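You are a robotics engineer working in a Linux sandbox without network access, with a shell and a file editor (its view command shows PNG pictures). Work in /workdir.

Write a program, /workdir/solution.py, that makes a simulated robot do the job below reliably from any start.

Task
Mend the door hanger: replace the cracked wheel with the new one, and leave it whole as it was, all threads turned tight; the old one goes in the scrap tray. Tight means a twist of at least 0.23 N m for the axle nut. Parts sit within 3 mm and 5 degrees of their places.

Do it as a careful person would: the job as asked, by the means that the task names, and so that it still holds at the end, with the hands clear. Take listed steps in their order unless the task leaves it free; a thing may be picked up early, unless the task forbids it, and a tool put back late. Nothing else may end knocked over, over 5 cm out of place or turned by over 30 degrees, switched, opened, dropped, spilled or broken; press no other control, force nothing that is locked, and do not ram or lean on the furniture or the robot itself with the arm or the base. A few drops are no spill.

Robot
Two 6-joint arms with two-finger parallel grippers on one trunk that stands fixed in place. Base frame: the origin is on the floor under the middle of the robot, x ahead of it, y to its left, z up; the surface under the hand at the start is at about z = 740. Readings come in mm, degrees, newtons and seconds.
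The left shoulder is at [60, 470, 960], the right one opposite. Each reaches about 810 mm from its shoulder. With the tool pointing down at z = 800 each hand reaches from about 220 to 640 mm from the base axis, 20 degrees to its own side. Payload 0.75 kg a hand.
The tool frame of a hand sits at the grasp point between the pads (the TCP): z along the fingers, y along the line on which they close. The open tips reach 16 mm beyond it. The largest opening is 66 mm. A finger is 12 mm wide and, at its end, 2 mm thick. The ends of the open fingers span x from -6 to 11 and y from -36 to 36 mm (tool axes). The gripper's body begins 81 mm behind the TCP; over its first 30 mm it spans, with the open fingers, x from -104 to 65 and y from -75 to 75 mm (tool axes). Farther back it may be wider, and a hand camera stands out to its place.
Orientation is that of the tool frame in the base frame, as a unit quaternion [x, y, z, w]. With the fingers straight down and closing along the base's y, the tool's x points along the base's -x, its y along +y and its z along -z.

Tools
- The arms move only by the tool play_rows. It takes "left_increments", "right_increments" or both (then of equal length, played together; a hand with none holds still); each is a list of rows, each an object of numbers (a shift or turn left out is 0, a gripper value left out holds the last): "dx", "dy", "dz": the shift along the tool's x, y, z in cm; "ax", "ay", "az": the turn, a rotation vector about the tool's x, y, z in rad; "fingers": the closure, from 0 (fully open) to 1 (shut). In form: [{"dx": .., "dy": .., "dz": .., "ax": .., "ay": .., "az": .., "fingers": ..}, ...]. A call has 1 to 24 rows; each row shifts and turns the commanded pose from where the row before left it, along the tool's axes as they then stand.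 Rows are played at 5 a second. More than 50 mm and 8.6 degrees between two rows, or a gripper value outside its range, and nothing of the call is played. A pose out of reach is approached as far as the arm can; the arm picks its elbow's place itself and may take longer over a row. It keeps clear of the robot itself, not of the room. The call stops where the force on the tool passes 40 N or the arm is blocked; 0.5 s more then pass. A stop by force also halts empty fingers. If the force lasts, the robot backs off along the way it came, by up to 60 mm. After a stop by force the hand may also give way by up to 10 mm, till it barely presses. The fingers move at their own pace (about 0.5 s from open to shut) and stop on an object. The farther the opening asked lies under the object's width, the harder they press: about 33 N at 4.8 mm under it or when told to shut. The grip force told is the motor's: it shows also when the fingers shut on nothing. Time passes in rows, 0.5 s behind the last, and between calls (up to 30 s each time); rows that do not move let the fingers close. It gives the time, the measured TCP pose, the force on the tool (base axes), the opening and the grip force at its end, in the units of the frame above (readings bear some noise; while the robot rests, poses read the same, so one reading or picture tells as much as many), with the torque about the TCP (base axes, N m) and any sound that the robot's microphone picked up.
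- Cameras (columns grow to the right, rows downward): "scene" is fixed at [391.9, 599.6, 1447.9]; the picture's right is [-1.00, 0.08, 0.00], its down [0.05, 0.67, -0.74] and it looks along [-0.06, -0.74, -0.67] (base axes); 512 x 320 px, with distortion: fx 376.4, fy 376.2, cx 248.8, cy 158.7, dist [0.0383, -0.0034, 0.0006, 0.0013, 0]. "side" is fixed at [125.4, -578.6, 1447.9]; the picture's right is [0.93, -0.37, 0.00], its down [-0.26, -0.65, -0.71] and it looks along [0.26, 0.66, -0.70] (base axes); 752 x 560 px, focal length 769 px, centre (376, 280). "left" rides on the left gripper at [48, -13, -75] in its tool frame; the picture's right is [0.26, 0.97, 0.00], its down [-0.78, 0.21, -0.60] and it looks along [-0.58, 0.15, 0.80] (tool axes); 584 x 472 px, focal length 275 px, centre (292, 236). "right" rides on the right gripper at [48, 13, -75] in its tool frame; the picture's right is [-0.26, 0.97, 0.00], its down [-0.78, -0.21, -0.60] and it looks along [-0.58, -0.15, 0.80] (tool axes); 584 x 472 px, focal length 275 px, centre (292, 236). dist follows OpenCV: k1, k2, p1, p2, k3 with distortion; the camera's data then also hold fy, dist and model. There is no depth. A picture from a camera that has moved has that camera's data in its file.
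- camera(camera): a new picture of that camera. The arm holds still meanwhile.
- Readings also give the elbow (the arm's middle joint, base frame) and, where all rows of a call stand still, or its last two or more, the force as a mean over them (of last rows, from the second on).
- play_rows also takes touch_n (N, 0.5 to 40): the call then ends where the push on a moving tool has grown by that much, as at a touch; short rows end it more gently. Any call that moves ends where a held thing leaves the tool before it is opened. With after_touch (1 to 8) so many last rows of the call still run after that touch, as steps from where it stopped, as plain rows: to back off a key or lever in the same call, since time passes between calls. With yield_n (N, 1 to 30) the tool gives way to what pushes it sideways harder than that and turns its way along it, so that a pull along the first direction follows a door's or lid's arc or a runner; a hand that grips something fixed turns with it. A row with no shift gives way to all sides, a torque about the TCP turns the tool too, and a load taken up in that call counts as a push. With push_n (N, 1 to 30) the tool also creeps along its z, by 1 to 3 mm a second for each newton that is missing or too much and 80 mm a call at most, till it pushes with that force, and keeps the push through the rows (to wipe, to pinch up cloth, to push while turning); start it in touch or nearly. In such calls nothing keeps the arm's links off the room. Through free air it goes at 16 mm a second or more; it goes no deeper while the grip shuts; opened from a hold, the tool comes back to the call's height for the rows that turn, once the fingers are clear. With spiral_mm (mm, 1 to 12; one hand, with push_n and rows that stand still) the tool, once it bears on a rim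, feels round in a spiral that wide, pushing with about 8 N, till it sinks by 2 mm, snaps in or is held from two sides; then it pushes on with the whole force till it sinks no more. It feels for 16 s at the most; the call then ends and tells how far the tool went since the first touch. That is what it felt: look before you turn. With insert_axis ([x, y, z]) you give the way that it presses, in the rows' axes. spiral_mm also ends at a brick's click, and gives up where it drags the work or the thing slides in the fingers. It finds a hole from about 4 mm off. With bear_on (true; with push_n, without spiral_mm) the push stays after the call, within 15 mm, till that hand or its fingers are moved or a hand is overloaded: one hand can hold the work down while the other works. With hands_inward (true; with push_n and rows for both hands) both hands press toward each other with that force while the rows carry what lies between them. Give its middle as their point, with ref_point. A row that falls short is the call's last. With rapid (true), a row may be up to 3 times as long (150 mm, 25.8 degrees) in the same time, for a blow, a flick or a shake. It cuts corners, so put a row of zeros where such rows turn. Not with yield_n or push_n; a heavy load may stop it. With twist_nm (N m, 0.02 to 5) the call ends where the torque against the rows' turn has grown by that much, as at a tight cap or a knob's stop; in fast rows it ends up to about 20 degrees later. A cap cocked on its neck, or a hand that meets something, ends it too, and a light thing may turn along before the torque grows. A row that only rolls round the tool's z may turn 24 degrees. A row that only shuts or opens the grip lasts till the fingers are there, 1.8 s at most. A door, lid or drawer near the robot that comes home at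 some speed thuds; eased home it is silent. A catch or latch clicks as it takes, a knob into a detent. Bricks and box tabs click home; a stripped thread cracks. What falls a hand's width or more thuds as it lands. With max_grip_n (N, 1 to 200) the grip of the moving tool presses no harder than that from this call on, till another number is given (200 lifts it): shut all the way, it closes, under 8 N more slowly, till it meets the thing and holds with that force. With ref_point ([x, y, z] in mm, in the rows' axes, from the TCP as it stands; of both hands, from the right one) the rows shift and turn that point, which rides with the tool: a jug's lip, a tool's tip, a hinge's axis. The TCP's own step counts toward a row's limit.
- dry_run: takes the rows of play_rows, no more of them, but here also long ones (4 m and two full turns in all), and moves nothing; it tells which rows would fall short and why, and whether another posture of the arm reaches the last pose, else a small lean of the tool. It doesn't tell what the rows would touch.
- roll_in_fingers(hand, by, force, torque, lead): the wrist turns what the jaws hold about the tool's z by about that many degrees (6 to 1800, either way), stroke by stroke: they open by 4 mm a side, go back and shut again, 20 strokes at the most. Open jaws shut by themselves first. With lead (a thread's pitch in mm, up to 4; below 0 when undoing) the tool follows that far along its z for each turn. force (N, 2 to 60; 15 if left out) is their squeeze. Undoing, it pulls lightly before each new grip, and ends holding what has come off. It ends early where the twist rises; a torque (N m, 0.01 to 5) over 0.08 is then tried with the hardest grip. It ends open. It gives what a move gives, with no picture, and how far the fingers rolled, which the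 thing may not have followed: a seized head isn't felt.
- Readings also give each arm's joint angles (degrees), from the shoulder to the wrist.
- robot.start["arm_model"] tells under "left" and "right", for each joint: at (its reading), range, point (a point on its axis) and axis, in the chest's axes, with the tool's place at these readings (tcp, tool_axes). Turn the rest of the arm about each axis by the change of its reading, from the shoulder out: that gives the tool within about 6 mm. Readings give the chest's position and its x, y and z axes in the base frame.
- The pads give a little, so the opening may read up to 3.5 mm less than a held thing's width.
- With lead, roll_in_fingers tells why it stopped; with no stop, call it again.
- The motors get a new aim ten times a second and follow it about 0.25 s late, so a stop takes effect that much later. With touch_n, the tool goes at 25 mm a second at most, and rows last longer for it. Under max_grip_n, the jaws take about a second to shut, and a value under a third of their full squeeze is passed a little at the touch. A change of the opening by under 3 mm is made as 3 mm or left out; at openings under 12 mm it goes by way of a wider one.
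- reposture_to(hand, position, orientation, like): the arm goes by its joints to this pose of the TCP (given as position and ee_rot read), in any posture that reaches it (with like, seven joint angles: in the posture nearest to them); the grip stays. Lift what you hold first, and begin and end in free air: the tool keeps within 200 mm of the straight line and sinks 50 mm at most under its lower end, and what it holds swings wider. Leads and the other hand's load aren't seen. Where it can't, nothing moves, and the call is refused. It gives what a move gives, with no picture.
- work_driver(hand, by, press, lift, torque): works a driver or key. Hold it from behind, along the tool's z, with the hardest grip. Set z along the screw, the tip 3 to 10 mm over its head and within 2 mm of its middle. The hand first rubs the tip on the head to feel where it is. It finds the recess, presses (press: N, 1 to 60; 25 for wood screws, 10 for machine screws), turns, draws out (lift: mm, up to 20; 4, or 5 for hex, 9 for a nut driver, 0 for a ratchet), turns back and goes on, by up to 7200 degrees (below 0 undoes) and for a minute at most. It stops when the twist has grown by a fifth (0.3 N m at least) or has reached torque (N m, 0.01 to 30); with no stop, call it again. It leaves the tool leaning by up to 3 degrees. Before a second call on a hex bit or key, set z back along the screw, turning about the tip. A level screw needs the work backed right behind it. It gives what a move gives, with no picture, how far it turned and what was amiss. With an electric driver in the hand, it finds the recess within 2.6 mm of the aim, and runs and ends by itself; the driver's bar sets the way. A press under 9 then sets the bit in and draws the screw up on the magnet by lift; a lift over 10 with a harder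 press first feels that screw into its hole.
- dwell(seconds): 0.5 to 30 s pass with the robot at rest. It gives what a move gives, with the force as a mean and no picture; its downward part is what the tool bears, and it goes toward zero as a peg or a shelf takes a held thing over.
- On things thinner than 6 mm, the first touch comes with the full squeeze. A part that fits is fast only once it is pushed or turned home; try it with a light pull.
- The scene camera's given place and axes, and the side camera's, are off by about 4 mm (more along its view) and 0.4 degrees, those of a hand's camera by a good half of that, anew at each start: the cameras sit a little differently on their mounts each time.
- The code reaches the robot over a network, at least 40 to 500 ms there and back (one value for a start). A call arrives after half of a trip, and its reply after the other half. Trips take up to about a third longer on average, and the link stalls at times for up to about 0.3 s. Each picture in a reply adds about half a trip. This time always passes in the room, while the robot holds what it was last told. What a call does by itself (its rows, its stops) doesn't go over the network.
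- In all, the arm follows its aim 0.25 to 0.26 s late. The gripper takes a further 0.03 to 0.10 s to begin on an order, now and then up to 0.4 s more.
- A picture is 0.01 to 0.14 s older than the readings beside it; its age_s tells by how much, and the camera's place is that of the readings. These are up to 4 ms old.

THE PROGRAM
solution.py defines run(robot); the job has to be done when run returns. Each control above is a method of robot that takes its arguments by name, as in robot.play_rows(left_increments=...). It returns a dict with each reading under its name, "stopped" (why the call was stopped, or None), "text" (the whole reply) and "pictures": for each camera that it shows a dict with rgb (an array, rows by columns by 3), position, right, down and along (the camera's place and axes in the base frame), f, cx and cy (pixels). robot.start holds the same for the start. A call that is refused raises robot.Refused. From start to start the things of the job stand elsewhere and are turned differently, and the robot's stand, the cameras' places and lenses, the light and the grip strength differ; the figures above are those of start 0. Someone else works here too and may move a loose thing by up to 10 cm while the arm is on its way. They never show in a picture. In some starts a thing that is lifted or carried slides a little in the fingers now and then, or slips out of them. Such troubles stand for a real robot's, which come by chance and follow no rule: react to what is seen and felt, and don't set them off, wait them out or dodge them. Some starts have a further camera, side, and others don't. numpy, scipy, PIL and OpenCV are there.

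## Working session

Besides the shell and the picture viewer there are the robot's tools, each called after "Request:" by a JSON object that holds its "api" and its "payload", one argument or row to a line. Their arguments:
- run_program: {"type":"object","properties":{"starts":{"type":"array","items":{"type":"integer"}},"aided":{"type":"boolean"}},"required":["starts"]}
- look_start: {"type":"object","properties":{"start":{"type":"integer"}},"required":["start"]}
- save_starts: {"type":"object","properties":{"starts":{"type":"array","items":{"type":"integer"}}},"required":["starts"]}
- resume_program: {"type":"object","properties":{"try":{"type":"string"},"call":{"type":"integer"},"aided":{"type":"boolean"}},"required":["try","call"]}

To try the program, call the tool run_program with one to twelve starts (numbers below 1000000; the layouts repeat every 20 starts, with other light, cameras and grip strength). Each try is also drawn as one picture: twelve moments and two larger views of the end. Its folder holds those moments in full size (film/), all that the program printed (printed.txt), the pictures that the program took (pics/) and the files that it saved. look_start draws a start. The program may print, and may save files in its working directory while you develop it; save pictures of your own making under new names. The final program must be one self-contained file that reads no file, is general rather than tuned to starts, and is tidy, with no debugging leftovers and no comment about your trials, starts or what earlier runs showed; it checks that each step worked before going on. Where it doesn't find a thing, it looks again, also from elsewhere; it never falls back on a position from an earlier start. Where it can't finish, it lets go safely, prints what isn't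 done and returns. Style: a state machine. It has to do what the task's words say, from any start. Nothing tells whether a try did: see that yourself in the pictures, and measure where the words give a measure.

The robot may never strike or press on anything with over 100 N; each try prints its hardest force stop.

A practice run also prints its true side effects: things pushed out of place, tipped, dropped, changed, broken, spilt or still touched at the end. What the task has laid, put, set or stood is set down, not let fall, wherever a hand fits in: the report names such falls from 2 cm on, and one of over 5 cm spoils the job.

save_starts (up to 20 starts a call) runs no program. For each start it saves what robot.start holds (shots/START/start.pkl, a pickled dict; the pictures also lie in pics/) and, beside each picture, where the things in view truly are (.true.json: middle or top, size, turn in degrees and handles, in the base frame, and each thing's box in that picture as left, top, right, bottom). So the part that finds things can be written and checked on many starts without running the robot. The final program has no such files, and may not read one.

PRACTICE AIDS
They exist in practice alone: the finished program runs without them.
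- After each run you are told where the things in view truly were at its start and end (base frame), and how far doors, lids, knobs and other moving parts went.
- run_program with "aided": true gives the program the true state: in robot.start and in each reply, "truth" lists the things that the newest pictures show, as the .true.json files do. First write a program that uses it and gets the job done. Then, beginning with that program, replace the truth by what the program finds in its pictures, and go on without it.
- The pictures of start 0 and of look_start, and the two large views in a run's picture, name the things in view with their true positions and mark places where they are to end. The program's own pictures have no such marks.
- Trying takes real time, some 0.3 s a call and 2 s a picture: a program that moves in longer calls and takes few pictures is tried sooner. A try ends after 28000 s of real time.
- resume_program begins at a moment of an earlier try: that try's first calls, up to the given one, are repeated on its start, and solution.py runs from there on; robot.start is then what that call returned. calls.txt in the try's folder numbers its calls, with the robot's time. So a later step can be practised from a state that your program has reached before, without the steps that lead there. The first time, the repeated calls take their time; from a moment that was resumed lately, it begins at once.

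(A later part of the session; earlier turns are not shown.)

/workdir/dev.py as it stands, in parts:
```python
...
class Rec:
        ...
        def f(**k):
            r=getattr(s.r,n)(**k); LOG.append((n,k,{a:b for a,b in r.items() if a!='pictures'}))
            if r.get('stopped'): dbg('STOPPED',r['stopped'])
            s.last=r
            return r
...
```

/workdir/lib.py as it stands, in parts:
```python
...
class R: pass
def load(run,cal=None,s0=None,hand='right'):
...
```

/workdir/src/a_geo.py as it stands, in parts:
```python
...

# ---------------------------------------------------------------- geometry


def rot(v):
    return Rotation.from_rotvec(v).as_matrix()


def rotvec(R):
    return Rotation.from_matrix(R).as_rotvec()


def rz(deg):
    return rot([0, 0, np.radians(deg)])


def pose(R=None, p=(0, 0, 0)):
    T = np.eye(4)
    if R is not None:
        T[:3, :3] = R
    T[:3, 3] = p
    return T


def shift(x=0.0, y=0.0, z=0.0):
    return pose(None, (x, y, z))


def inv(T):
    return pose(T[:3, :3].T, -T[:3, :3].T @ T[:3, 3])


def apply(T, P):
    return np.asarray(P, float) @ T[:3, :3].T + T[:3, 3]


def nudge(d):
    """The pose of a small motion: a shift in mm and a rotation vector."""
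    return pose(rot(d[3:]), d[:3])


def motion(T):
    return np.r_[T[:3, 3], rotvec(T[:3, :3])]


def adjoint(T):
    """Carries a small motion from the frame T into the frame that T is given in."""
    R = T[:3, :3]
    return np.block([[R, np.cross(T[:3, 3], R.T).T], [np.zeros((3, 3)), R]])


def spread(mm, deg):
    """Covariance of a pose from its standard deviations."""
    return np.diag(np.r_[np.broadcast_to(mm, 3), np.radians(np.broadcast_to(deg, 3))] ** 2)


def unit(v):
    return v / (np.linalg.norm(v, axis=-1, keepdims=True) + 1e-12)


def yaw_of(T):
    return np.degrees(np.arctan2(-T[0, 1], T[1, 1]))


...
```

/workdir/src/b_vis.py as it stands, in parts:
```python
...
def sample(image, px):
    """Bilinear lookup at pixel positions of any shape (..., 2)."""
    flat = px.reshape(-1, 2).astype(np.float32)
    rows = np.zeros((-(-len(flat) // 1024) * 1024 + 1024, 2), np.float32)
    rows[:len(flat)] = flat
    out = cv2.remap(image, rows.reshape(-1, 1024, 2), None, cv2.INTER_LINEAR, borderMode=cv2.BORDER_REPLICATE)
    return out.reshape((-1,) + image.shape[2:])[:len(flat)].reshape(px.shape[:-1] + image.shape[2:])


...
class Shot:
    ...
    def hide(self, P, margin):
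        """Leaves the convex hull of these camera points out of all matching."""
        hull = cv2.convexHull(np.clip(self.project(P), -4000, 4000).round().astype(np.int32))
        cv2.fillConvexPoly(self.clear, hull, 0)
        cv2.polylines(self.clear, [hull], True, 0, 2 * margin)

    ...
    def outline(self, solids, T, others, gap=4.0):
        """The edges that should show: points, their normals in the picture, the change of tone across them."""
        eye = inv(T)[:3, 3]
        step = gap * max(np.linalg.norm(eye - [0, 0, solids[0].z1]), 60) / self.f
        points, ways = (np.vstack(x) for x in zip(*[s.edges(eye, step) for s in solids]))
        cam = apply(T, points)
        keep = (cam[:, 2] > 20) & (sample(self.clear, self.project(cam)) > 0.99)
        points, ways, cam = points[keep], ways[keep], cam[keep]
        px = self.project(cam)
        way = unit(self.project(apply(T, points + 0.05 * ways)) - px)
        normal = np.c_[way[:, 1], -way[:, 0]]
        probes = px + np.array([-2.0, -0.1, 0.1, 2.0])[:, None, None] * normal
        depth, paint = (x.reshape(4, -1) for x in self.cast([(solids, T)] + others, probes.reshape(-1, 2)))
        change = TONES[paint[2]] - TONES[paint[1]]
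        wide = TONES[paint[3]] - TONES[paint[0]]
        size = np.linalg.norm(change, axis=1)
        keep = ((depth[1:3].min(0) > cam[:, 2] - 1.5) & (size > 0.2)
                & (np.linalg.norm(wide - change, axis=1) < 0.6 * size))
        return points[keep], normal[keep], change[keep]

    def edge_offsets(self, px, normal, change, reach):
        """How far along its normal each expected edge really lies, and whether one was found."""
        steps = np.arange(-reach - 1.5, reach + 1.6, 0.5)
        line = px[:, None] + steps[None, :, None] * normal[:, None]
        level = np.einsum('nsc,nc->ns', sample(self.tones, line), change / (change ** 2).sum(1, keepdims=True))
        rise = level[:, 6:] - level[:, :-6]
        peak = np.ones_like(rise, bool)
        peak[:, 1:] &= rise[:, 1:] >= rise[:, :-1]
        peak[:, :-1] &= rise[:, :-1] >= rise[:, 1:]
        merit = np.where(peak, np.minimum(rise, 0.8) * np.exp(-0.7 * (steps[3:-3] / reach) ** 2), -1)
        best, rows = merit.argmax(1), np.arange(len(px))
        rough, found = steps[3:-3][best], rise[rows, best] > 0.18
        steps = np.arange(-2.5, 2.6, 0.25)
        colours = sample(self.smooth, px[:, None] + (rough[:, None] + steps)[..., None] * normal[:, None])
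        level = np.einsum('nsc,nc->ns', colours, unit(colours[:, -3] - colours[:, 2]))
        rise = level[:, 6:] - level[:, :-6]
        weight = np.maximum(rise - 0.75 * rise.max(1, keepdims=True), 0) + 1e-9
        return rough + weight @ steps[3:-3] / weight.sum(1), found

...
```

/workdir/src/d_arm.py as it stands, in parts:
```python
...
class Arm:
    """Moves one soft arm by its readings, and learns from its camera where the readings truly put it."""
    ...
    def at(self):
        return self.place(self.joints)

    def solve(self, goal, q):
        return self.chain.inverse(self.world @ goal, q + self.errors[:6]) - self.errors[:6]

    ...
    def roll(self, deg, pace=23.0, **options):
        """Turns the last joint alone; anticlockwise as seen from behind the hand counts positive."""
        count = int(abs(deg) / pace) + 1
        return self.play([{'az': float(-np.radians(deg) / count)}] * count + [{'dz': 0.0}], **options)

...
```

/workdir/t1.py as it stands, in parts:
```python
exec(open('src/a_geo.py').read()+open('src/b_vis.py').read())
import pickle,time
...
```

View /workdir/v/m1.png

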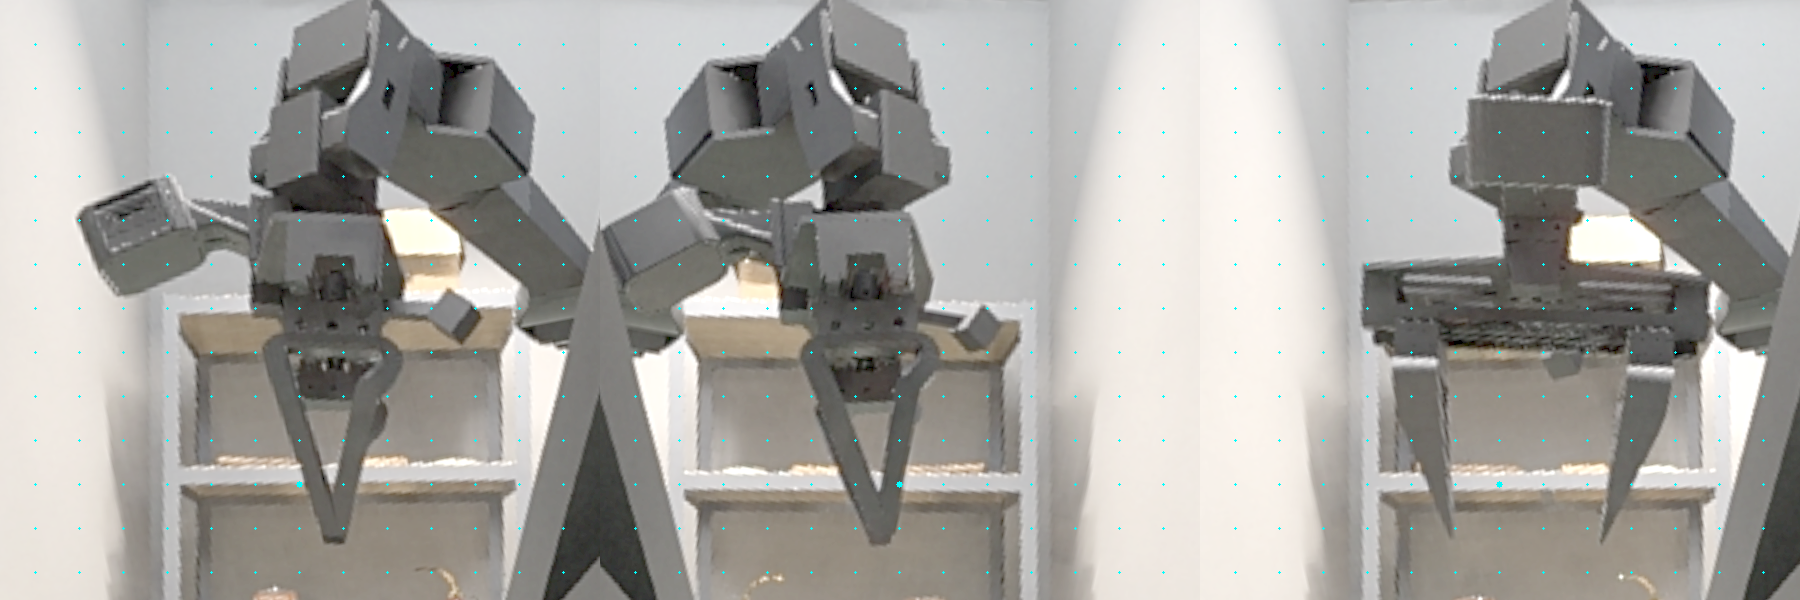

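```bash
cd /workdir && rm src/b_vis.py src/c_parts.py && python3 - <<'EOF'
s=open('src/a_geo.py').read()
s=s.replace('''def yaw_of(T):''','''def turn_onto(a, b):
    """The rotation vector that takes one direction onto another."""
    axis = np.cross(a, b)
    return unit(axis) * np.arctan2(np.linalg.norm(axis), np.dot(a, b))


def turned(T, R, about=None):
    """A pose turned about a point, by default about its own origin."""
    about = T[:3, 3] if about is None else np.asarray(about, float)
    return pose(R, about - R @ about) @ T


def tilt_of(T):
    return np.degrees(np.arccos(min(1.0, abs(T[2, 2]))))


def yaw_of(T):''')
s=s.replace("geometry\n\n\n","geometry\n\nUP = np.array([0.0, 0.0, 1.0])\n\n\n")
open('src/a_geo.py','w').write(s)
EOF
cat > src/b_shapes.py <<'EOF'


# ---------------------------------------------------------------- shapes

# Each material's rough colour in the light and in the shade, and how far its brightness and hue may stray.
PAINTS = {
    'table': ((130, 142, 122), (95, 104, 89), 0.15, 0.08),
    'wood': ((175, 125, 72), (110, 76, 42), 0.2, 0.13),
    'dark': ((58, 56, 58), (30, 29, 30), 0.15, 0.12),
    'steel': ((165, 165, 165), (70, 68, 66), 0.3, 0.13),
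    'brass': ((165, 130, 55), (90, 68, 28), 0.25, 0.17),
    'yellow': ((150, 125, 48), (92, 75, 28), 0.25, 0.15),
    'white': ((215, 212, 205), (135, 135, 130), 0.1, 0.08),
    'red': ((155, 50, 45), (95, 30, 26), 0.25, 0.45),
}
PAINT_INDEX = {name: 2 * i for i, name in enumerate(PAINTS)}
TONE_AXES = np.array([[0.25, 2.0, 0.0], [0.3, -2.0, 1.2], [0.1, 0.0, -1.2]], np.float32)


def tone(rgb):
    """Log brightness and two log colour ratios."""
    return np.log(np.asarray(rgb, np.float32) + 14) @ TONE_AXES


TONES = tone([colour for paint in PAINTS.values() for colour in paint[:2]])


def likeness(tones, paint):
    """From 0 to 1, how much each tone looks like a paint."""
    leeway, stray = list(PAINTS.values())[paint // 2][2:]
    light, shade = TONES[paint], TONES[paint + 1]
    miss = tones - shade - np.clip((tones[..., :1] - shade[0]) / (light[0] - shade[0]), 0, 1) * (light - shade)
    return np.exp(-0.5 * ((np.maximum(np.abs(miss[..., 0]) - leeway, 0) / 0.1) ** 2
                          + (miss[..., 1] ** 2 + miss[..., 2] ** 2) / stray ** 2))


def circle(at, radius, step):
    """Points round a circle and the directions along it."""
    a = np.linspace(0, 2 * np.pi, max(10, int(2 * np.pi * radius / step)), endpoint=False)
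    return at + radius * np.c_[np.cos(a), np.sin(a)], np.c_[-np.sin(a), np.cos(a)]


def chord(origin, flat, radius):
    """Where level rays enter and leave a circle about zero."""
    a, b = (flat ** 2).sum(1) + 1e-12, flat @ origin
    disc = b * b - a * (origin @ origin - radius ** 2)
    root = np.sqrt(np.maximum(disc, 0))
    return np.where(disc > 0, (-b - root) / a, np.inf), (-b + root) / a


def raised(flat, z):
    return np.c_[flat, np.full(len(flat), z)]


def box(x0, x1, y0, y1):
    return [(x0, y0), (x1, y0), (x1, y1), (x0, y1)]


class Solid:
    """An upright cylinder (radius) or convex prism (corners, anticlockwise), with bores and painted rings."""

    def __init__(self, paint, z0, z1, radius=None, corners=None, at=(0, 0), rims='tbs', bores=(), rings=()):
        self.paint, self.z0, self.z1, self.radius, self.rims = PAINT_INDEX[paint], z0, z1, radius, rims
        self.at, self.bores, self.rings = np.array(at, float), np.reshape(bores, (-1, 3)), rings
        if radius is None:
            self.corners = np.array(corners, float) + self.at
            along = unit(np.roll(self.corners, -1, 0) - self.corners)
            self.normals = np.c_[along[:, 1], -along[:, 0]]
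            self.offsets = (self.normals * self.corners).sum(1)

    def hit(self, eye, rays):
        """Distance along each ray (inf for a miss) and the paint that it meets."""
        dz = np.where(np.abs(rays[:, 2]) < 1e-9, 1e-9, rays[:, 2])
        za, zb = (self.z0 - eye[2]) / dz, (self.z1 - eye[2]) / dz
        near, far, flat = np.minimum(za, zb), np.maximum(za, zb), rays[:, :2]
        if self.radius is None:
            rate = flat @ self.normals.T
            rate = np.where(np.abs(rate) < 1e-9, 1e-9, rate)
            t = (self.offsets - self.normals @ eye[:2]) / rate
            enter, leave = np.where(rate < 0, t, -np.inf).max(1), np.where(rate > 0, t, np.inf).min(1)
        else:
            enter, leave = chord(eye[:2] - self.at, flat, self.radius)
        t, on_face = np.maximum(enter, near), enter <= near
        paint, spot = np.full(len(rays), self.paint), eye[:2] + near[:, None] * flat
        for radius, name in self.rings:
            paint[on_face & (np.hypot(*(spot - self.at).T) < radius)] = PAINT_INDEX[name]
        for bore in self.bores:
            inside = on_face & (np.hypot(*(spot - bore[:2]).T) < bore[2])
            t, on_face = np.where(inside, chord(eye[:2] - bore[:2], flat, bore[2])[1], t), on_face & ~inside
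        return np.where((t <= np.minimum(leave, far)) & (t > 0), t, np.inf), paint + ~on_face

    def rim(self, step):
        if self.radius is not None:
            return circle(self.at, self.radius, step)
        ends = np.roll(self.corners, -1, 0)
        counts = np.maximum(2, np.linalg.norm(ends - self.corners, axis=1) // step).astype(int)
        points = [a + np.outer((np.arange(n) + 0.8) / (n + 0.6), b - a) for a, b, n in zip(self.corners, ends, counts)]
        return np.vstack(points), np.repeat(unit(ends - self.corners), counts, 0)

    def creases(self, step):
        """Points of the level edges, the directions along them, and the normals of the faces that meet there."""
        lines = ([self.rim(step)] + [circle(bore[:2], bore[2], step) for bore in self.bores]
                 + [circle(self.at, radius, step) for radius, _ in self.rings])
        found = [np.zeros((0, 4, 3))]
        for mark, z, sense in (('t', self.z1, 1), ('b', self.z0, -1)):
            for index, (points, ways) in enumerate(lines if mark in self.rims else []):
                face = raised(0 * points, sense)
                side = face if index else raised(ways[:, ::-1] * [1, -1], 0)
                found.append(np.stack([raised(points, z), raised(ways, 0), face, side], 1))
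        return np.vstack(found)

    def edges(self, eye, step):
        """Points and directions along all edges, with the upright ones as the eye sees them."""
        found = [self.creases(step)[:, :2]]
        if 's' in self.rims:
            if self.radius is None:
                posts = self.corners
            else:
                o = eye[:2] - self.at
                a = np.arctan2(o[1], o[0]) + np.arccos(min(1.0, self.radius / (np.hypot(*o) + 1e-9))) * np.r_[1, -1]
                posts = self.at + self.radius * np.c_[np.cos(a), np.sin(a)]
            for z in np.arange(self.z0 + step, self.z1 - step / 2, 1.5 * step):
                found.append(np.stack([raised(posts, z), raised(0 * posts, 1)], 1))
        return np.vstack(found)


class Shape:
    """Solids that belong together, with a thin sample of their faces and edges."""

    def __init__(self, solids, step):
        self.solids, self.step = solids, step
        self.creases = np.vstack([s.creases(step) for s in solids])
        self.hull = np.vstack([raised(s.rim(min(step, 4))[0], z) for s in solids for z in (s.z0, s.z1)])
        self.low, self.high = self.hull.min(0), self.hull.max(0)
        self.middle = (self.low + self.high) / 2
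        self.radius = np.linalg.norm(self.hull - self.middle, axis=1).max() + 1
        half = (self.high - self.middle)[:2] // step + 0.5
        grid = np.stack(np.meshgrid(*[np.arange(-n, n + 1) * step for n in half]), -1).reshape(-1, 2) + self.middle[:2]
        patches = []
        for sense in (1, -1):
            eye = sense * 1e5 * UP
            rays = unit(raised(grid, 0) - eye)
            t, paint = self.hit(eye, rays)
            met = np.isfinite(t)
            patches.append(np.c_[eye + t[met, None] * rays[met], raised(0 * grid[met], sense),
                                 np.ones(met.sum()), paint[met]])
        for s in solids:
            if 's' in s.rims:
                points, ways = s.rim(step)
                area = np.linalg.norm(points - np.roll(points, 1, 0), axis=1).mean() * (s.z1 - s.z0) / step ** 2
                patches.append(np.c_[raised(points, (s.z0 + s.z1) / 2), raised(ways[:, ::-1] * [1, -1], 0),
                                     np.tile([area, s.paint], (len(points), 1))])
        skin = np.vstack(patches)
        self.skin, self.normals, self.areas = skin[:, :3], skin[:, 3:6], skin[:, 6] / len(patches[0])
        self.paints = skin[:, 7].astype(int) // 2 * 2

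    def hit(self, eye, rays):
        depth, paint = np.full(len(rays), np.inf), np.zeros(len(rays), int)
        near = np.flatnonzero(np.linalg.norm(np.cross(unit(rays), self.middle - eye), axis=1) < self.radius)
        for solid in self.solids if len(near) else []:
            t, p = solid.hit(eye, rays[near])
            paint[near], depth[near] = np.where(t < depth[near], p, paint[near]), np.minimum(t, depth[near])
        return depth, paint


# The world's frame lies on the bench under the axle, with y along the strap. A loose part's frame lies in its middle.
AXLE, POST = (0.0, 0.0), (0.0, -64.0)
SHOULDER, STUD_TOP, PITCH = 74.0, 91.0, 1.5


def block_solids():
    return ([Solid('wood', 0, 29.0, corners=box(-39.65, 39.65, -94.7, 199.6))]
            + [Solid('steel', 29, 46, 3.9, at=(0, y), rims='t') for y in (75, 165)]
            + [Solid('steel', 29, 30.1, 3.95, at=(x, y), rims='t') for x in (-30, 30) for y in (-80, 185)])


def strap_solids():
    """The strap with its two studs and the collar under the wheel."""
    return ([Solid('dark', 29.0, 34.4, corners=box(-19.9, 19.9, -85, 190)),
             Solid('brass', 35, 42.8, 12.9, rims='t'),
             Solid('steel', 35, SHOULDER - 0.5, 7.45, at=AXLE, rims='ts'),
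             Solid('steel', 35, SHOULDER - 0.5, 8.45, at=POST, rims='ts')]
            + [Solid('steel', 73, STUD_TOP - 1.2, 4.6, at=at, rims='ts') for at in (AXLE, POST)])


def wheel_solids(paint, z=0.0):
    hub = dict(bores=[(0, 0, 7.9)], rings=((17.4, 'steel'), (15.2, 'dark'), (11.2, 'steel')))
    return [Solid(paint, z + 6, z + 10.2, 27.9, rims='ts', bores=hub['bores']),
            Solid(paint, z - 10.2, z - 6, 27.9, rims='bs', bores=hub['bores']),
            Solid(paint, z - 11, z + 11, 22.5, **hub)]


def collar_solids(z=0.0):
    return [Solid('brass', z - 3.8, z + 3.8, 12.9, bores=[(0, 0, 8.0)])]


def plate_solids(y=0.0, z=0.0):
    return [Solid('dark', z - 3.6, z + 3.8, corners=box(-17.7, 17.7, -49.7, 49.7), at=(0, y),
                  bores=[(0, y - 32, 5.9), (0, y + 32, 5.9)])]


def nut_solids(y=0.0, z=0.0):
    corners = [9.85 * np.array([np.cos(a), np.sin(a)]) for a in np.radians(np.arange(0, 360, 60))]
    return [Solid('steel', z - 4, z + 4, corners=corners, at=(0, y), bores=[(0, y, 5.3)])]


def tray_solids():
    outer = np.array([(55, -43), (55, 43), (48, 50), (-48, 50), (-55, 43), (-55, -43), (-48, -50), (48, -50)])
    walls = [Solid('red', 0, 28, corners=[a, b, 0.94 * b, 0.94 * a], rims='tb')
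             for a, b in zip(outer, np.roll(outer, -1, 0))]
    return [Solid('red', 0, 4, corners=0.95 * outer, rims='')] + walls


BLOCK, STRAP, TRAY = Shape(block_solids(), 14), Shape(strap_solids(), 12), Shape(tray_solids(), 14)
OLD_WHEEL, NEW_WHEEL = Shape(wheel_solids('yellow'), 7), Shape(wheel_solids('white'), 7)
COLLAR, PLATE, NUT = Shape(collar_solids(), 4), Shape(plate_solids(), 8.5), Shape(nut_solids(), 3)
HANGER = Shape(block_solids() + strap_solids() + wheel_solids('yellow', 54) + collar_solids(69)
               + plate_solids(-32, 78) + nut_solids(0, 86) + nut_solids(-64, 86), 12)
EOF
cat > src/c_vis.py <<'EOF'


# ---------------------------------------------------------------- seeing


def sample(image, px):
    """Bilinear lookup at pixel positions of any shape (..., 2)."""
    flat = px.reshape(-1, 2)
    rows = np.zeros((len(flat) // 1024 * 1024 + 1024, 2), np.float32)
    rows[:len(flat)] = flat
    out = cv2.remap(image, rows.reshape(-1, 1024, 2), None, cv2.INTER_LINEAR, borderMode=cv2.BORDER_REPLICATE)
    return out.reshape((-1,) + image.shape[2:])[:len(flat)].reshape(px.shape[:-1] + image.shape[2:])


def blur(image, sigma):
    return cv2.GaussianBlur(image.astype(np.float32), (0, 0), sigma)


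def grow(image, radius):
    return cv2.dilate(image.astype(np.float32), cv2.getStructuringElement(cv2.MORPH_ELLIPSE, (2 * radius + 1,) * 2))


class Shot:
    """One picture of a hand camera at a known pose. A scene is a list of (shape, its pose in the world)."""

    def __init__(self, picture, camera, gains=1.0):
        self.camera, self.f = camera, picture['f']
        self.centre = np.float32([picture['cx'], picture['cy']]) - 0.5
        self.smooth = blur(np.asarray(picture['rgb']) * gains, 0.7)
        self.tones = tone(self.smooth)
        self.clear = np.zeros(self.smooth.shape[:2], np.float32)
        self.clear[3:-3, 3:-3] = 1

    @property
    def view(self):
        return inv(self.camera)

    def project(self, P):
        return self.centre + self.f * P[..., :2] / np.maximum(P[..., 2:], 1.0)

    def rays(self, px):
        """The rays through pixels, in the world's axes, as long as one step of depth."""
        return raised((px - self.centre) / self.f, 1) @ self.camera[:3, :3].T

    def hide(self, P, margin):
        """Leaves the convex hull of these camera points out of all matching."""
        hull = cv2.convexHull(np.clip(self.project(P), -4000, 4000).round().astype(np.int32))
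        cv2.fillConvexPoly(self.clear, hull, 0)
        cv2.polylines(self.clear, [hull], True, 0, 2 * margin)

    def cast(self, scene, px):
        """The depth and paint that the scene has at these pixels; the bare bench is endlessly deep."""
        rays = self.rays(px)
        depth, paint = np.full(len(px), np.inf), np.zeros(len(px), int)
        for shape, T in scene:
            t, p = shape.hit(apply(inv(T), self.camera[:3, 3]), rays @ T[:3, :3])
            paint, depth = np.where(t < depth, p, paint), np.minimum(t, depth)
        return depth, paint

    def render(self, scene):
        rows, columns = self.clear.shape
        px = np.stack(np.meshgrid(np.arange(0.5, columns, 2), np.arange(0.5, rows, 2)), -1)
        return [cv2.resize(np.minimum(x, 1e4).astype(np.float32).reshape(px.shape[:2]), (columns, rows),
                           interpolation=cv2.INTER_NEAREST) for x in self.cast(scene, px.reshape(-1, 2))]

    def outline(self, shape, T, scene):
        """The edges that should show: points, their normals in the picture, the change of tone across them."""
        eye, T_seen = apply(inv(T), self.camera[:3, 3]), self.view @ T
        step = np.clip(shape.step / 3, 2, 4) * max(np.linalg.norm(eye - shape.high * UP), 60) / self.f
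        points, ways = np.vstack([s.edges(eye, step) for s in shape.solids]).transpose(1, 0, 2)
        seen = apply(T_seen, points)
        keep = (seen[:, 2] > 20) & (sample(self.clear, self.project(seen)) > 0.99)
        points, ways, seen = points[keep], ways[keep], seen[keep]
        px = self.project(seen)
        normal = unit(self.project(apply(T_seen, points + 0.05 * ways)) - px)[:, ::-1] * [1, -1]
        probes = px + np.array([-2.0, -0.1, 0.1, 2.0])[:, None, None] * normal
        depth, paint = (x.reshape(4, -1) for x in self.cast([(shape, T)] + scene, probes.reshape(-1, 2)))
        change, wide = TONES[paint[2]] - TONES[paint[1]], TONES[paint[3]] - TONES[paint[0]]
        size = np.linalg.norm(change, axis=1)
        keep = ((depth[1:3].min(0) > seen[:, 2] - 1.5) & (size > 0.2)
                & (np.linalg.norm(wide - change, axis=1) < 0.6 * size))
        # Steel may look lighter or darker than anything, and so may one face of a part beside another.
        kinds = paint[1:3] // 2 * 2
        change[(kinds == PAINT_INDEX['steel']).any(0) | (kinds[0] == kinds[1])] = 0
        return points[keep], normal[keep], change[keep]

    def edge_offsets(self, px, normal, change, reach):
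        """How far along its normal each edge really lies, and whether it was found. No change stands for any."""
        steps = np.arange(-reach - 1.5, reach + 1.6, 0.5)
        tones = sample(self.tones, px[:, None] + steps[None, :, None] * normal[:, None])
        rise, size = tones[:, 6:] - tones[:, :-6], (change ** 2).sum(1, keepdims=True)
        rise = np.where(size > 0, np.einsum('nsc,nc->ns', rise, change / (size + 1e-9)),
                        np.linalg.norm(rise * [1, 0.6, 0.6], axis=2) / 0.4)
        peak = np.ones_like(rise, bool)
        peak[:, 1:] &= rise[:, 1:] >= rise[:, :-1]
        peak[:, :-1] &= rise[:, :-1] >= rise[:, 1:]
        merit = np.where(peak, np.minimum(rise, 0.8) * np.exp(-0.7 * (steps[3:-3] / reach) ** 2), -1)
        best = merit.argmax(1)
        rough, found = steps[3:-3][best], rise[np.arange(len(px)), best] > 0.18
        steps = np.arange(-2.5, 2.6, 0.25)
        colours = sample(self.smooth, px[:, None] + (rough[:, None] + steps)[..., None] * normal[:, None])
        level = np.einsum('nsc,nc->ns', colours, unit(colours[:, -3] - colours[:, 2]))
        rise = level[:, 6:] - level[:, :-6]
        weight = np.maximum(rise - 0.75 * rise.max(1, keepdims=True), 0) + 1e-9
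        return rough + weight @ steps[3:-3] / weight.sum(1), found

    def jacobian(self, T, points, normal):
        """Movement of edge points along their normals for a small motion of the shape at T in the camera."""
        seen = apply(T, points)
        pull = np.c_[normal, -(normal * seen[:, :2]).sum(1) / seen[:, 2]] * (self.f / seen[:, 2:]) @ T[:3, :3]
        return np.c_[pull, np.cross(points, pull)]


class Fit:
    """A shape's pose, the information that the pictures gave on it, and the share of its edges that matched."""

    def __init__(self, T, info, share):
        self.T, self.info, self.share = T, info, share


def align(edges_at, guess, cov, reaches, begin=None):
    """Draws edges onto the pictures. The guess and its covariance (in its own frame) weigh in."""
    T, prior = guess if begin is None else begin, np.linalg.inv(cov)
    for reach in reaches:
        matches = []
        for shot, points, normal, change in edges_at(T):
            if len(points) >= 8:
                px = shot.project(apply(shot.view @ T, points))
                offset, found = shot.edge_offsets(px, normal, change, reach)
                matches.append((shot, points, normal, px + offset[:, None] * normal, found))
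        if not matches:
            return Fit(guess, np.zeros((6, 6)), 0.0)
        for scale in np.geomspace(0.8 * reach, max(0.5, 0.18 * reach), 5):
            info, pull, good = np.zeros((6, 6)), -prior @ motion(inv(guess) @ T), []
            for shot, points, normal, goal, found in matches:
                seen = shot.view @ T
                miss = ((goal - shot.project(apply(seen, points))) * normal).sum(1)
                weight = found / (1 + (miss / scale) ** 2) ** 2 / (0.25 + 0.01 * len(points))
                J = shot.jacobian(seen, points, normal)
                info, pull = info + J.T @ (J * weight[:, None]), pull + J.T @ (weight * miss)
                good.append(found & (np.abs(miss) < 1.1))
            T = T @ nudge(np.linalg.solve(info + prior, pull))
    return Fit(T, info, np.concatenate(good).mean())


def fit(shots, shape, guess, cov, scene, reaches=(6, 3, 2), begin=None):
    return align(lambda T: [(shot, *shot.outline(shape, T, scene)) for shot in shots], guess, cov, reaches, begin)


def poses_of(R, p):
    T = np.tile(np.eye(4), (len(p), 1, 1))
    T[:, :3, :3], T[:, :3, 3] = R, p
    return T


def turn_all(poses, P):
    """Directions turned by each of many poses."""
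    return P.astype(np.float32) @ poses[:, :3, :3].astype(np.float32).transpose(0, 2, 1)


def apply_all(poses, P):
    return turn_all(poses, P) + poses[:, None, :3, 3].astype(np.float32)


class Clues:
    """What a picture shows of a shape's colours and of edges, beyond what the known scene explains."""

    def __init__(self, shot, shape, scene):
        self.shot, self.shape = shot, shape
        self.depth, paint = shot.render(scene)
        known = np.max([grow(paint // 2 * 2 == p, 2) * likeness(shot.tones, p)
                        for p in np.unique(paint.astype(int) // 2 * 2)], 0)
        paints, self.layers = np.unique(shape.paints, return_inverse=True)
        likes = [likeness(shot.tones, p) for p in paints]
        gains = [(like * (1 - known) - (1 - 0.7 * like) * (0.3 + 0.5 * known)) * shot.clear for like in likes]
        across, down = (cv2.Sobel(shot.tones * np.float32([1, 0.6, 0.6]), -1, *way) / 8 for way in ((1, 0), (0, 1)))
        grain = np.stack([(across ** 2 - down ** 2).sum(2), 2 * (across * down).sum(2)], -1)
        grain /= np.linalg.norm(grain, axis=2, keepdims=True) + 0.035 ** 2
        expected = grow(paint, 2) != -grow(-paint, 2)
        grain = np.dstack([grain * (1 - 0.6 * expected)[..., None], np.ones_like(paint)]) * shot.clear[..., None]
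        self.maps = {sharp: (np.vstack([blur(gain, sigma) for gain in gains]), blur(grain, sigma))
                     for sharp, sigma in ((False, 2.5), (True, 0.8))}

    def merits(self, poses, sharp):
        """How well each pose of the shape explains the picture."""
        shot, shape, (gains, grain) = self.shot, self.shape, self.maps[sharp]
        seen, (rows, columns) = shot.view @ poses, shot.clear.shape
        eyes = -np.einsum('kij,ki->kj', seen[:, :3, :3], seen[:, :3, 3])

        def facing(points, normals):
            return (eyes @ normals.T - (points * normals).sum(1)) / np.linalg.norm(eyes, axis=1, keepdims=True)

        def pixels(P):
            px = np.clip(shot.project(P), 0, np.float32([columns - 1, rows - 1]))
            return px, P[..., 2] < sample(self.depth, px) + 4

        px, shows = pixels(apply_all(seen, shape.skin))
        px[..., 1] += rows * self.layers
        faces = (sample(gains, px) * shows * np.maximum(facing(shape.skin, shape.normals), 0)) @ shape.areas
        points, ways, first, second = shape.creases[::1 + len(shape.creases) // 150].transpose(1, 0, 2)
        P, W = apply_all(seen, points), turn_all(seen, ways)
        px, shows = pixels(P)
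        u, v = (W[..., i] * P[..., 2] - P[..., i] * W[..., 2] for i in (0, 1))
        met = sample(grain, px)
        along = (met[..., 0] * (v * v - u * u) - met[..., 1] * 2 * u * v) / (u * u + v * v + 1e-6) - 0.15 * met[..., 2]
        shows &= np.maximum(facing(points, first), facing(points, second)) > 0
        return 0.5 * faces + 2 * (along * shows).mean(1)


def climb(merits, poses, steps, keep=10, rounds=14, brood=50):
    """From the best of many poses, random steps that grow finer. The steps are a covariance in a pose's frame."""
    random = np.random.default_rng(0)
    scores = np.concatenate([merits(poses[i:i + 2000], False) for i in range(0, len(poses), 2000)])
    best = []
    for _ in range(keep):
        best.append(poses[scores.argmax()])
        alike = np.abs(poses[:, :3, 2] @ best[-1][:3, 2]) > 0.9
        near = np.linalg.norm(poses[:, :3, 3] - best[-1][:3, 3], axis=1) < 2.5 * np.sqrt(steps[0, 0])
        scores[near] -= np.where(alike[near], 0.15, 0.04)
        scores[(poses == best[-1]).all((1, 2))] = -np.inf
    best = np.array(best)
    for width in np.geomspace(1, 0.07, rounds):
        draws = width * random.standard_normal((keep * brood, 6)) @ np.linalg.cholesky(steps).T
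        draws *= random.random(draws.shape) < 0.6
        draws[::brood] = 0
        poses = np.repeat(best, brood, 0) @ poses_of(rot(draws[:, 3:]), draws[:, :3])
        scores = merits(poses, width < 0.4).reshape(keep, brood)
        best = poses[np.arange(keep) * brood + scores.argmax(1)]
    order = np.argsort(-scores.max(1))
    return best[order], scores.max(1)[order]


def track(shots, shape, guess, cov, scene):
    """A fit from a guess that may be as poor as its covariance tells."""
    clues = [Clues(shot, shape, scene) for shot in shots]
    draws = np.random.default_rng(0).standard_normal((1500, 6)) @ np.linalg.cholesky(cov).T
    back, prior = inv(guess), np.linalg.inv(cov)

    def merits(poses, sharp):
        off = back @ poses
        off = np.c_[off[:, :3, 3], rotvec(off[:, :3, :3])]
        return np.mean([c.merits(poses, sharp) for c in clues], 0) - 0.008 * ((off @ prior) * off).sum(1)

    best = climb(merits, guess @ poses_of(rot(draws[:, 3:]), draws[:, :3]), cov / 4, keep=4, rounds=10)[0][0]
    return max(fit(shots, shape, guess, cov, scene, (5, 3, 2), best), fit(shots, shape, guess, cov, scene),
               key=lambda found: found.share)


# One finger in the tool's frame, y counted from half the opening: three edges that its camera sees, and two hulls.
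FINGER_EDGES = (((8.4, 0.0, 16.0), (-1.26, 0.0, 15.9), 6, -1),
                ((-1.26, 0.0, 15.9), (-21.58, 5.65, -40.0), 24, -1),
                ((8.4, 2.13, 16.1), (16.19, 18.46, -22.0), 20, 1))
FINGER_HULLS = (np.array([(8.4, 0, 16), (-1.3, 0, 16), (8.4, 2.1, 16), (16.2, 18.5, -22), (16.2, 3.8, -22),
                          (-33, 8.5, -70), (-33, 40, -70), (10, 40, -70), (10, 8.5, -70)]),
                np.array([(x, y, z) for x, z in ((12, -16), (21, -29), (22, -45), (18, -65), (0, -65))
                          for y in (4, 36)]))


def hide_fingers(shot, mount, width):
    for side in (1, -1):
        for hull in FINGER_HULLS:
            shot.hide(apply(inv(mount), (hull + [0, width / 2, 0]) * [1, side, 1]), 3)


def fit_mount(picture, width, nominal):
    """The camera's true place on the hand, from how it sees the open fingers."""
    shot, edges = Shot(picture, nominal), []
    change = TONES[PAINT_INDEX['table']] - TONES[PAINT_INDEX['dark'] + 1]
    for side in (1, -1):
        for a, b, count, sense in FINGER_EDGES:
            a, b = ((np.array(end) + [0, width / 2, 0]) * [1, side, 1] for end in (a, b))
            points = a + np.outer(np.linspace(0.6 / count + 0.04, 0.8, count), b - a)
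            px = shot.project(apply(shot.view, points))
            normal = unit(px[-1] - px[0])[::-1] * [1, -1] * sense * side
            edges.append((points, np.tile(normal, (count, 1)), np.tile(change, (count, 1))))
    edges = [(shot, *(np.vstack(x) for x in zip(*edges)))]
    cov = adjoint(nominal) @ spread((3.5, 3.5, 6.5), 0.5) @ adjoint(nominal).T
    found = align(lambda T: edges, np.eye(4), cov, (26, 16, 8, 4, 2))
    return inv(found.T) @ nominal, found.share
EOF
cat > t11.py <<'EOF'
from lib import *
import time
stats={}
ims=[]
for s in range(20):
    st=pickle.load(open(f'shots/{s}/start.pkl','rb'));r=R();r.start=st;a=Arm(r,'right',dict(st))
    th={t['name']:t for c in ('scene','right','left') for t in json.load(open(f'shots/{s}/pics/000_{c}.true.json'))['things']}
    A=np.array(th['cracked wheel']['centre']);A[2]=740;a.errors[6:8]=A[:2];pic=st['pictures']['right']
    a.mount,ms=fit_mount(pic,66,a.mount)
    sh=Shot(pic,a.at@a.mount);hide_fingers(sh,a.mount,66)
    G=np.stack(np.meshgrid(np.arange(290,430,5.),np.arange(-350,250,5.)),-1).reshape(-1,2)-A[:2];px=sh.project(apply(sh.view,raised(G,0)));ok=sample(sh.clear,px)>.99
    tab=np.median(sample(sh.smooth,px)[ok],0);gains=np.array(PAINTS['table'][0])/tab
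    sh=Shot(pic,a.at@a.mount,gains);hide_fingers(sh,a.mount,66)
    Ad=adjoint(a.at@shift(0,0,-50));cov=Ad@spread(5,[2,2,4])@Ad.T
    t=time.time();f=track([sh],HANGER,np.eye(4),cov,[]);print(s,'%.2f %.2f %.1fs'%(ms,f.share,time.time()-t),tab,motion(f.T)[:3],a.mount[:3,3])
    sh.camera=inv(f.T)@sh.camera
    scene=[(HANGER,np.eye(4))]
    for n,S,dz in (('new wheel',NEW_WHEEL,0),('scrap tray',TRAY,14)):
        if n in th:
            g=fit([sh],S,pose(rz(th[n]['yaw']),th[n]['centre']-A-[0,0,dz]),spread((4,4,1),1),scene);scene.append((S,g.T));print('     ',n,round(g.share,2),(g.T[:3,3]+A-th[n]['centre'])[:2])
    d,p=sh.render(scene)
    near=np.zeros_like(p);pp=px[ok].astype(int);near[pp[:,1],pp[:,0]]=1
    for k in np.unique(p).astype(int):
        m=(grow(p!=k,1)==0)&(sh.clear>0)&((near>0)|(k>0))
        if m.sum()>8: stats.setdefault(k,[]).append(np.r_[np.median(sh.smooth[m],0),np.percentile(sh.tones[m],(15,50,85),axis=0).T.ravel()])
for k,v in sorted(stats.items()):
    v=np.array(v);print(list(PAINTS)[k//2],k%2,len(v),np.median(v[:,:3],0).round(),'model',TONES[k]);print('   med',np.median(v[:,3:],0),'\n   min',v[:,3:].min(0),'\n   max',v[:,3:].max(0))
EOF
python3 t11.py
```

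```text
Traceback (most recent call last):
  File "/workdir/t11.py", line 15, in <module>
    t=time.time();f=track([sh],HANGER,np.eye(4),cov,[]);print(s,'%.2f %.2f %.1fs'%(ms,f.share,time.time()-t),tab,motion(f.T)[:3],a.mount[:3,3])
                    ~~~~~^^^^^^^^^^^^^^^^^^^^^^^^^^^^^^
  File "<string>", line 245, in track
  File "<string>", line 147, in fit
  File "<string>", line 126, in align
  File "<string>", line 147, in <lambda>
  File "<string>", line 70, in outline
  File "<string>", line 114, in edges
  File "<string>", line 102, in creases
  File "<string>", line 94, in rim
  File "/workdir/lib.py", line 22, in circle
    t=np.linspace(0,2*np.pi,n,endpoint=False);return np.c_[at[0]+r*np.cos(t),at[1]+r*np.sin(t),np.full(n,z)]
                                                           ~~^^^
IndexError: invalid index to scalar variable.
```

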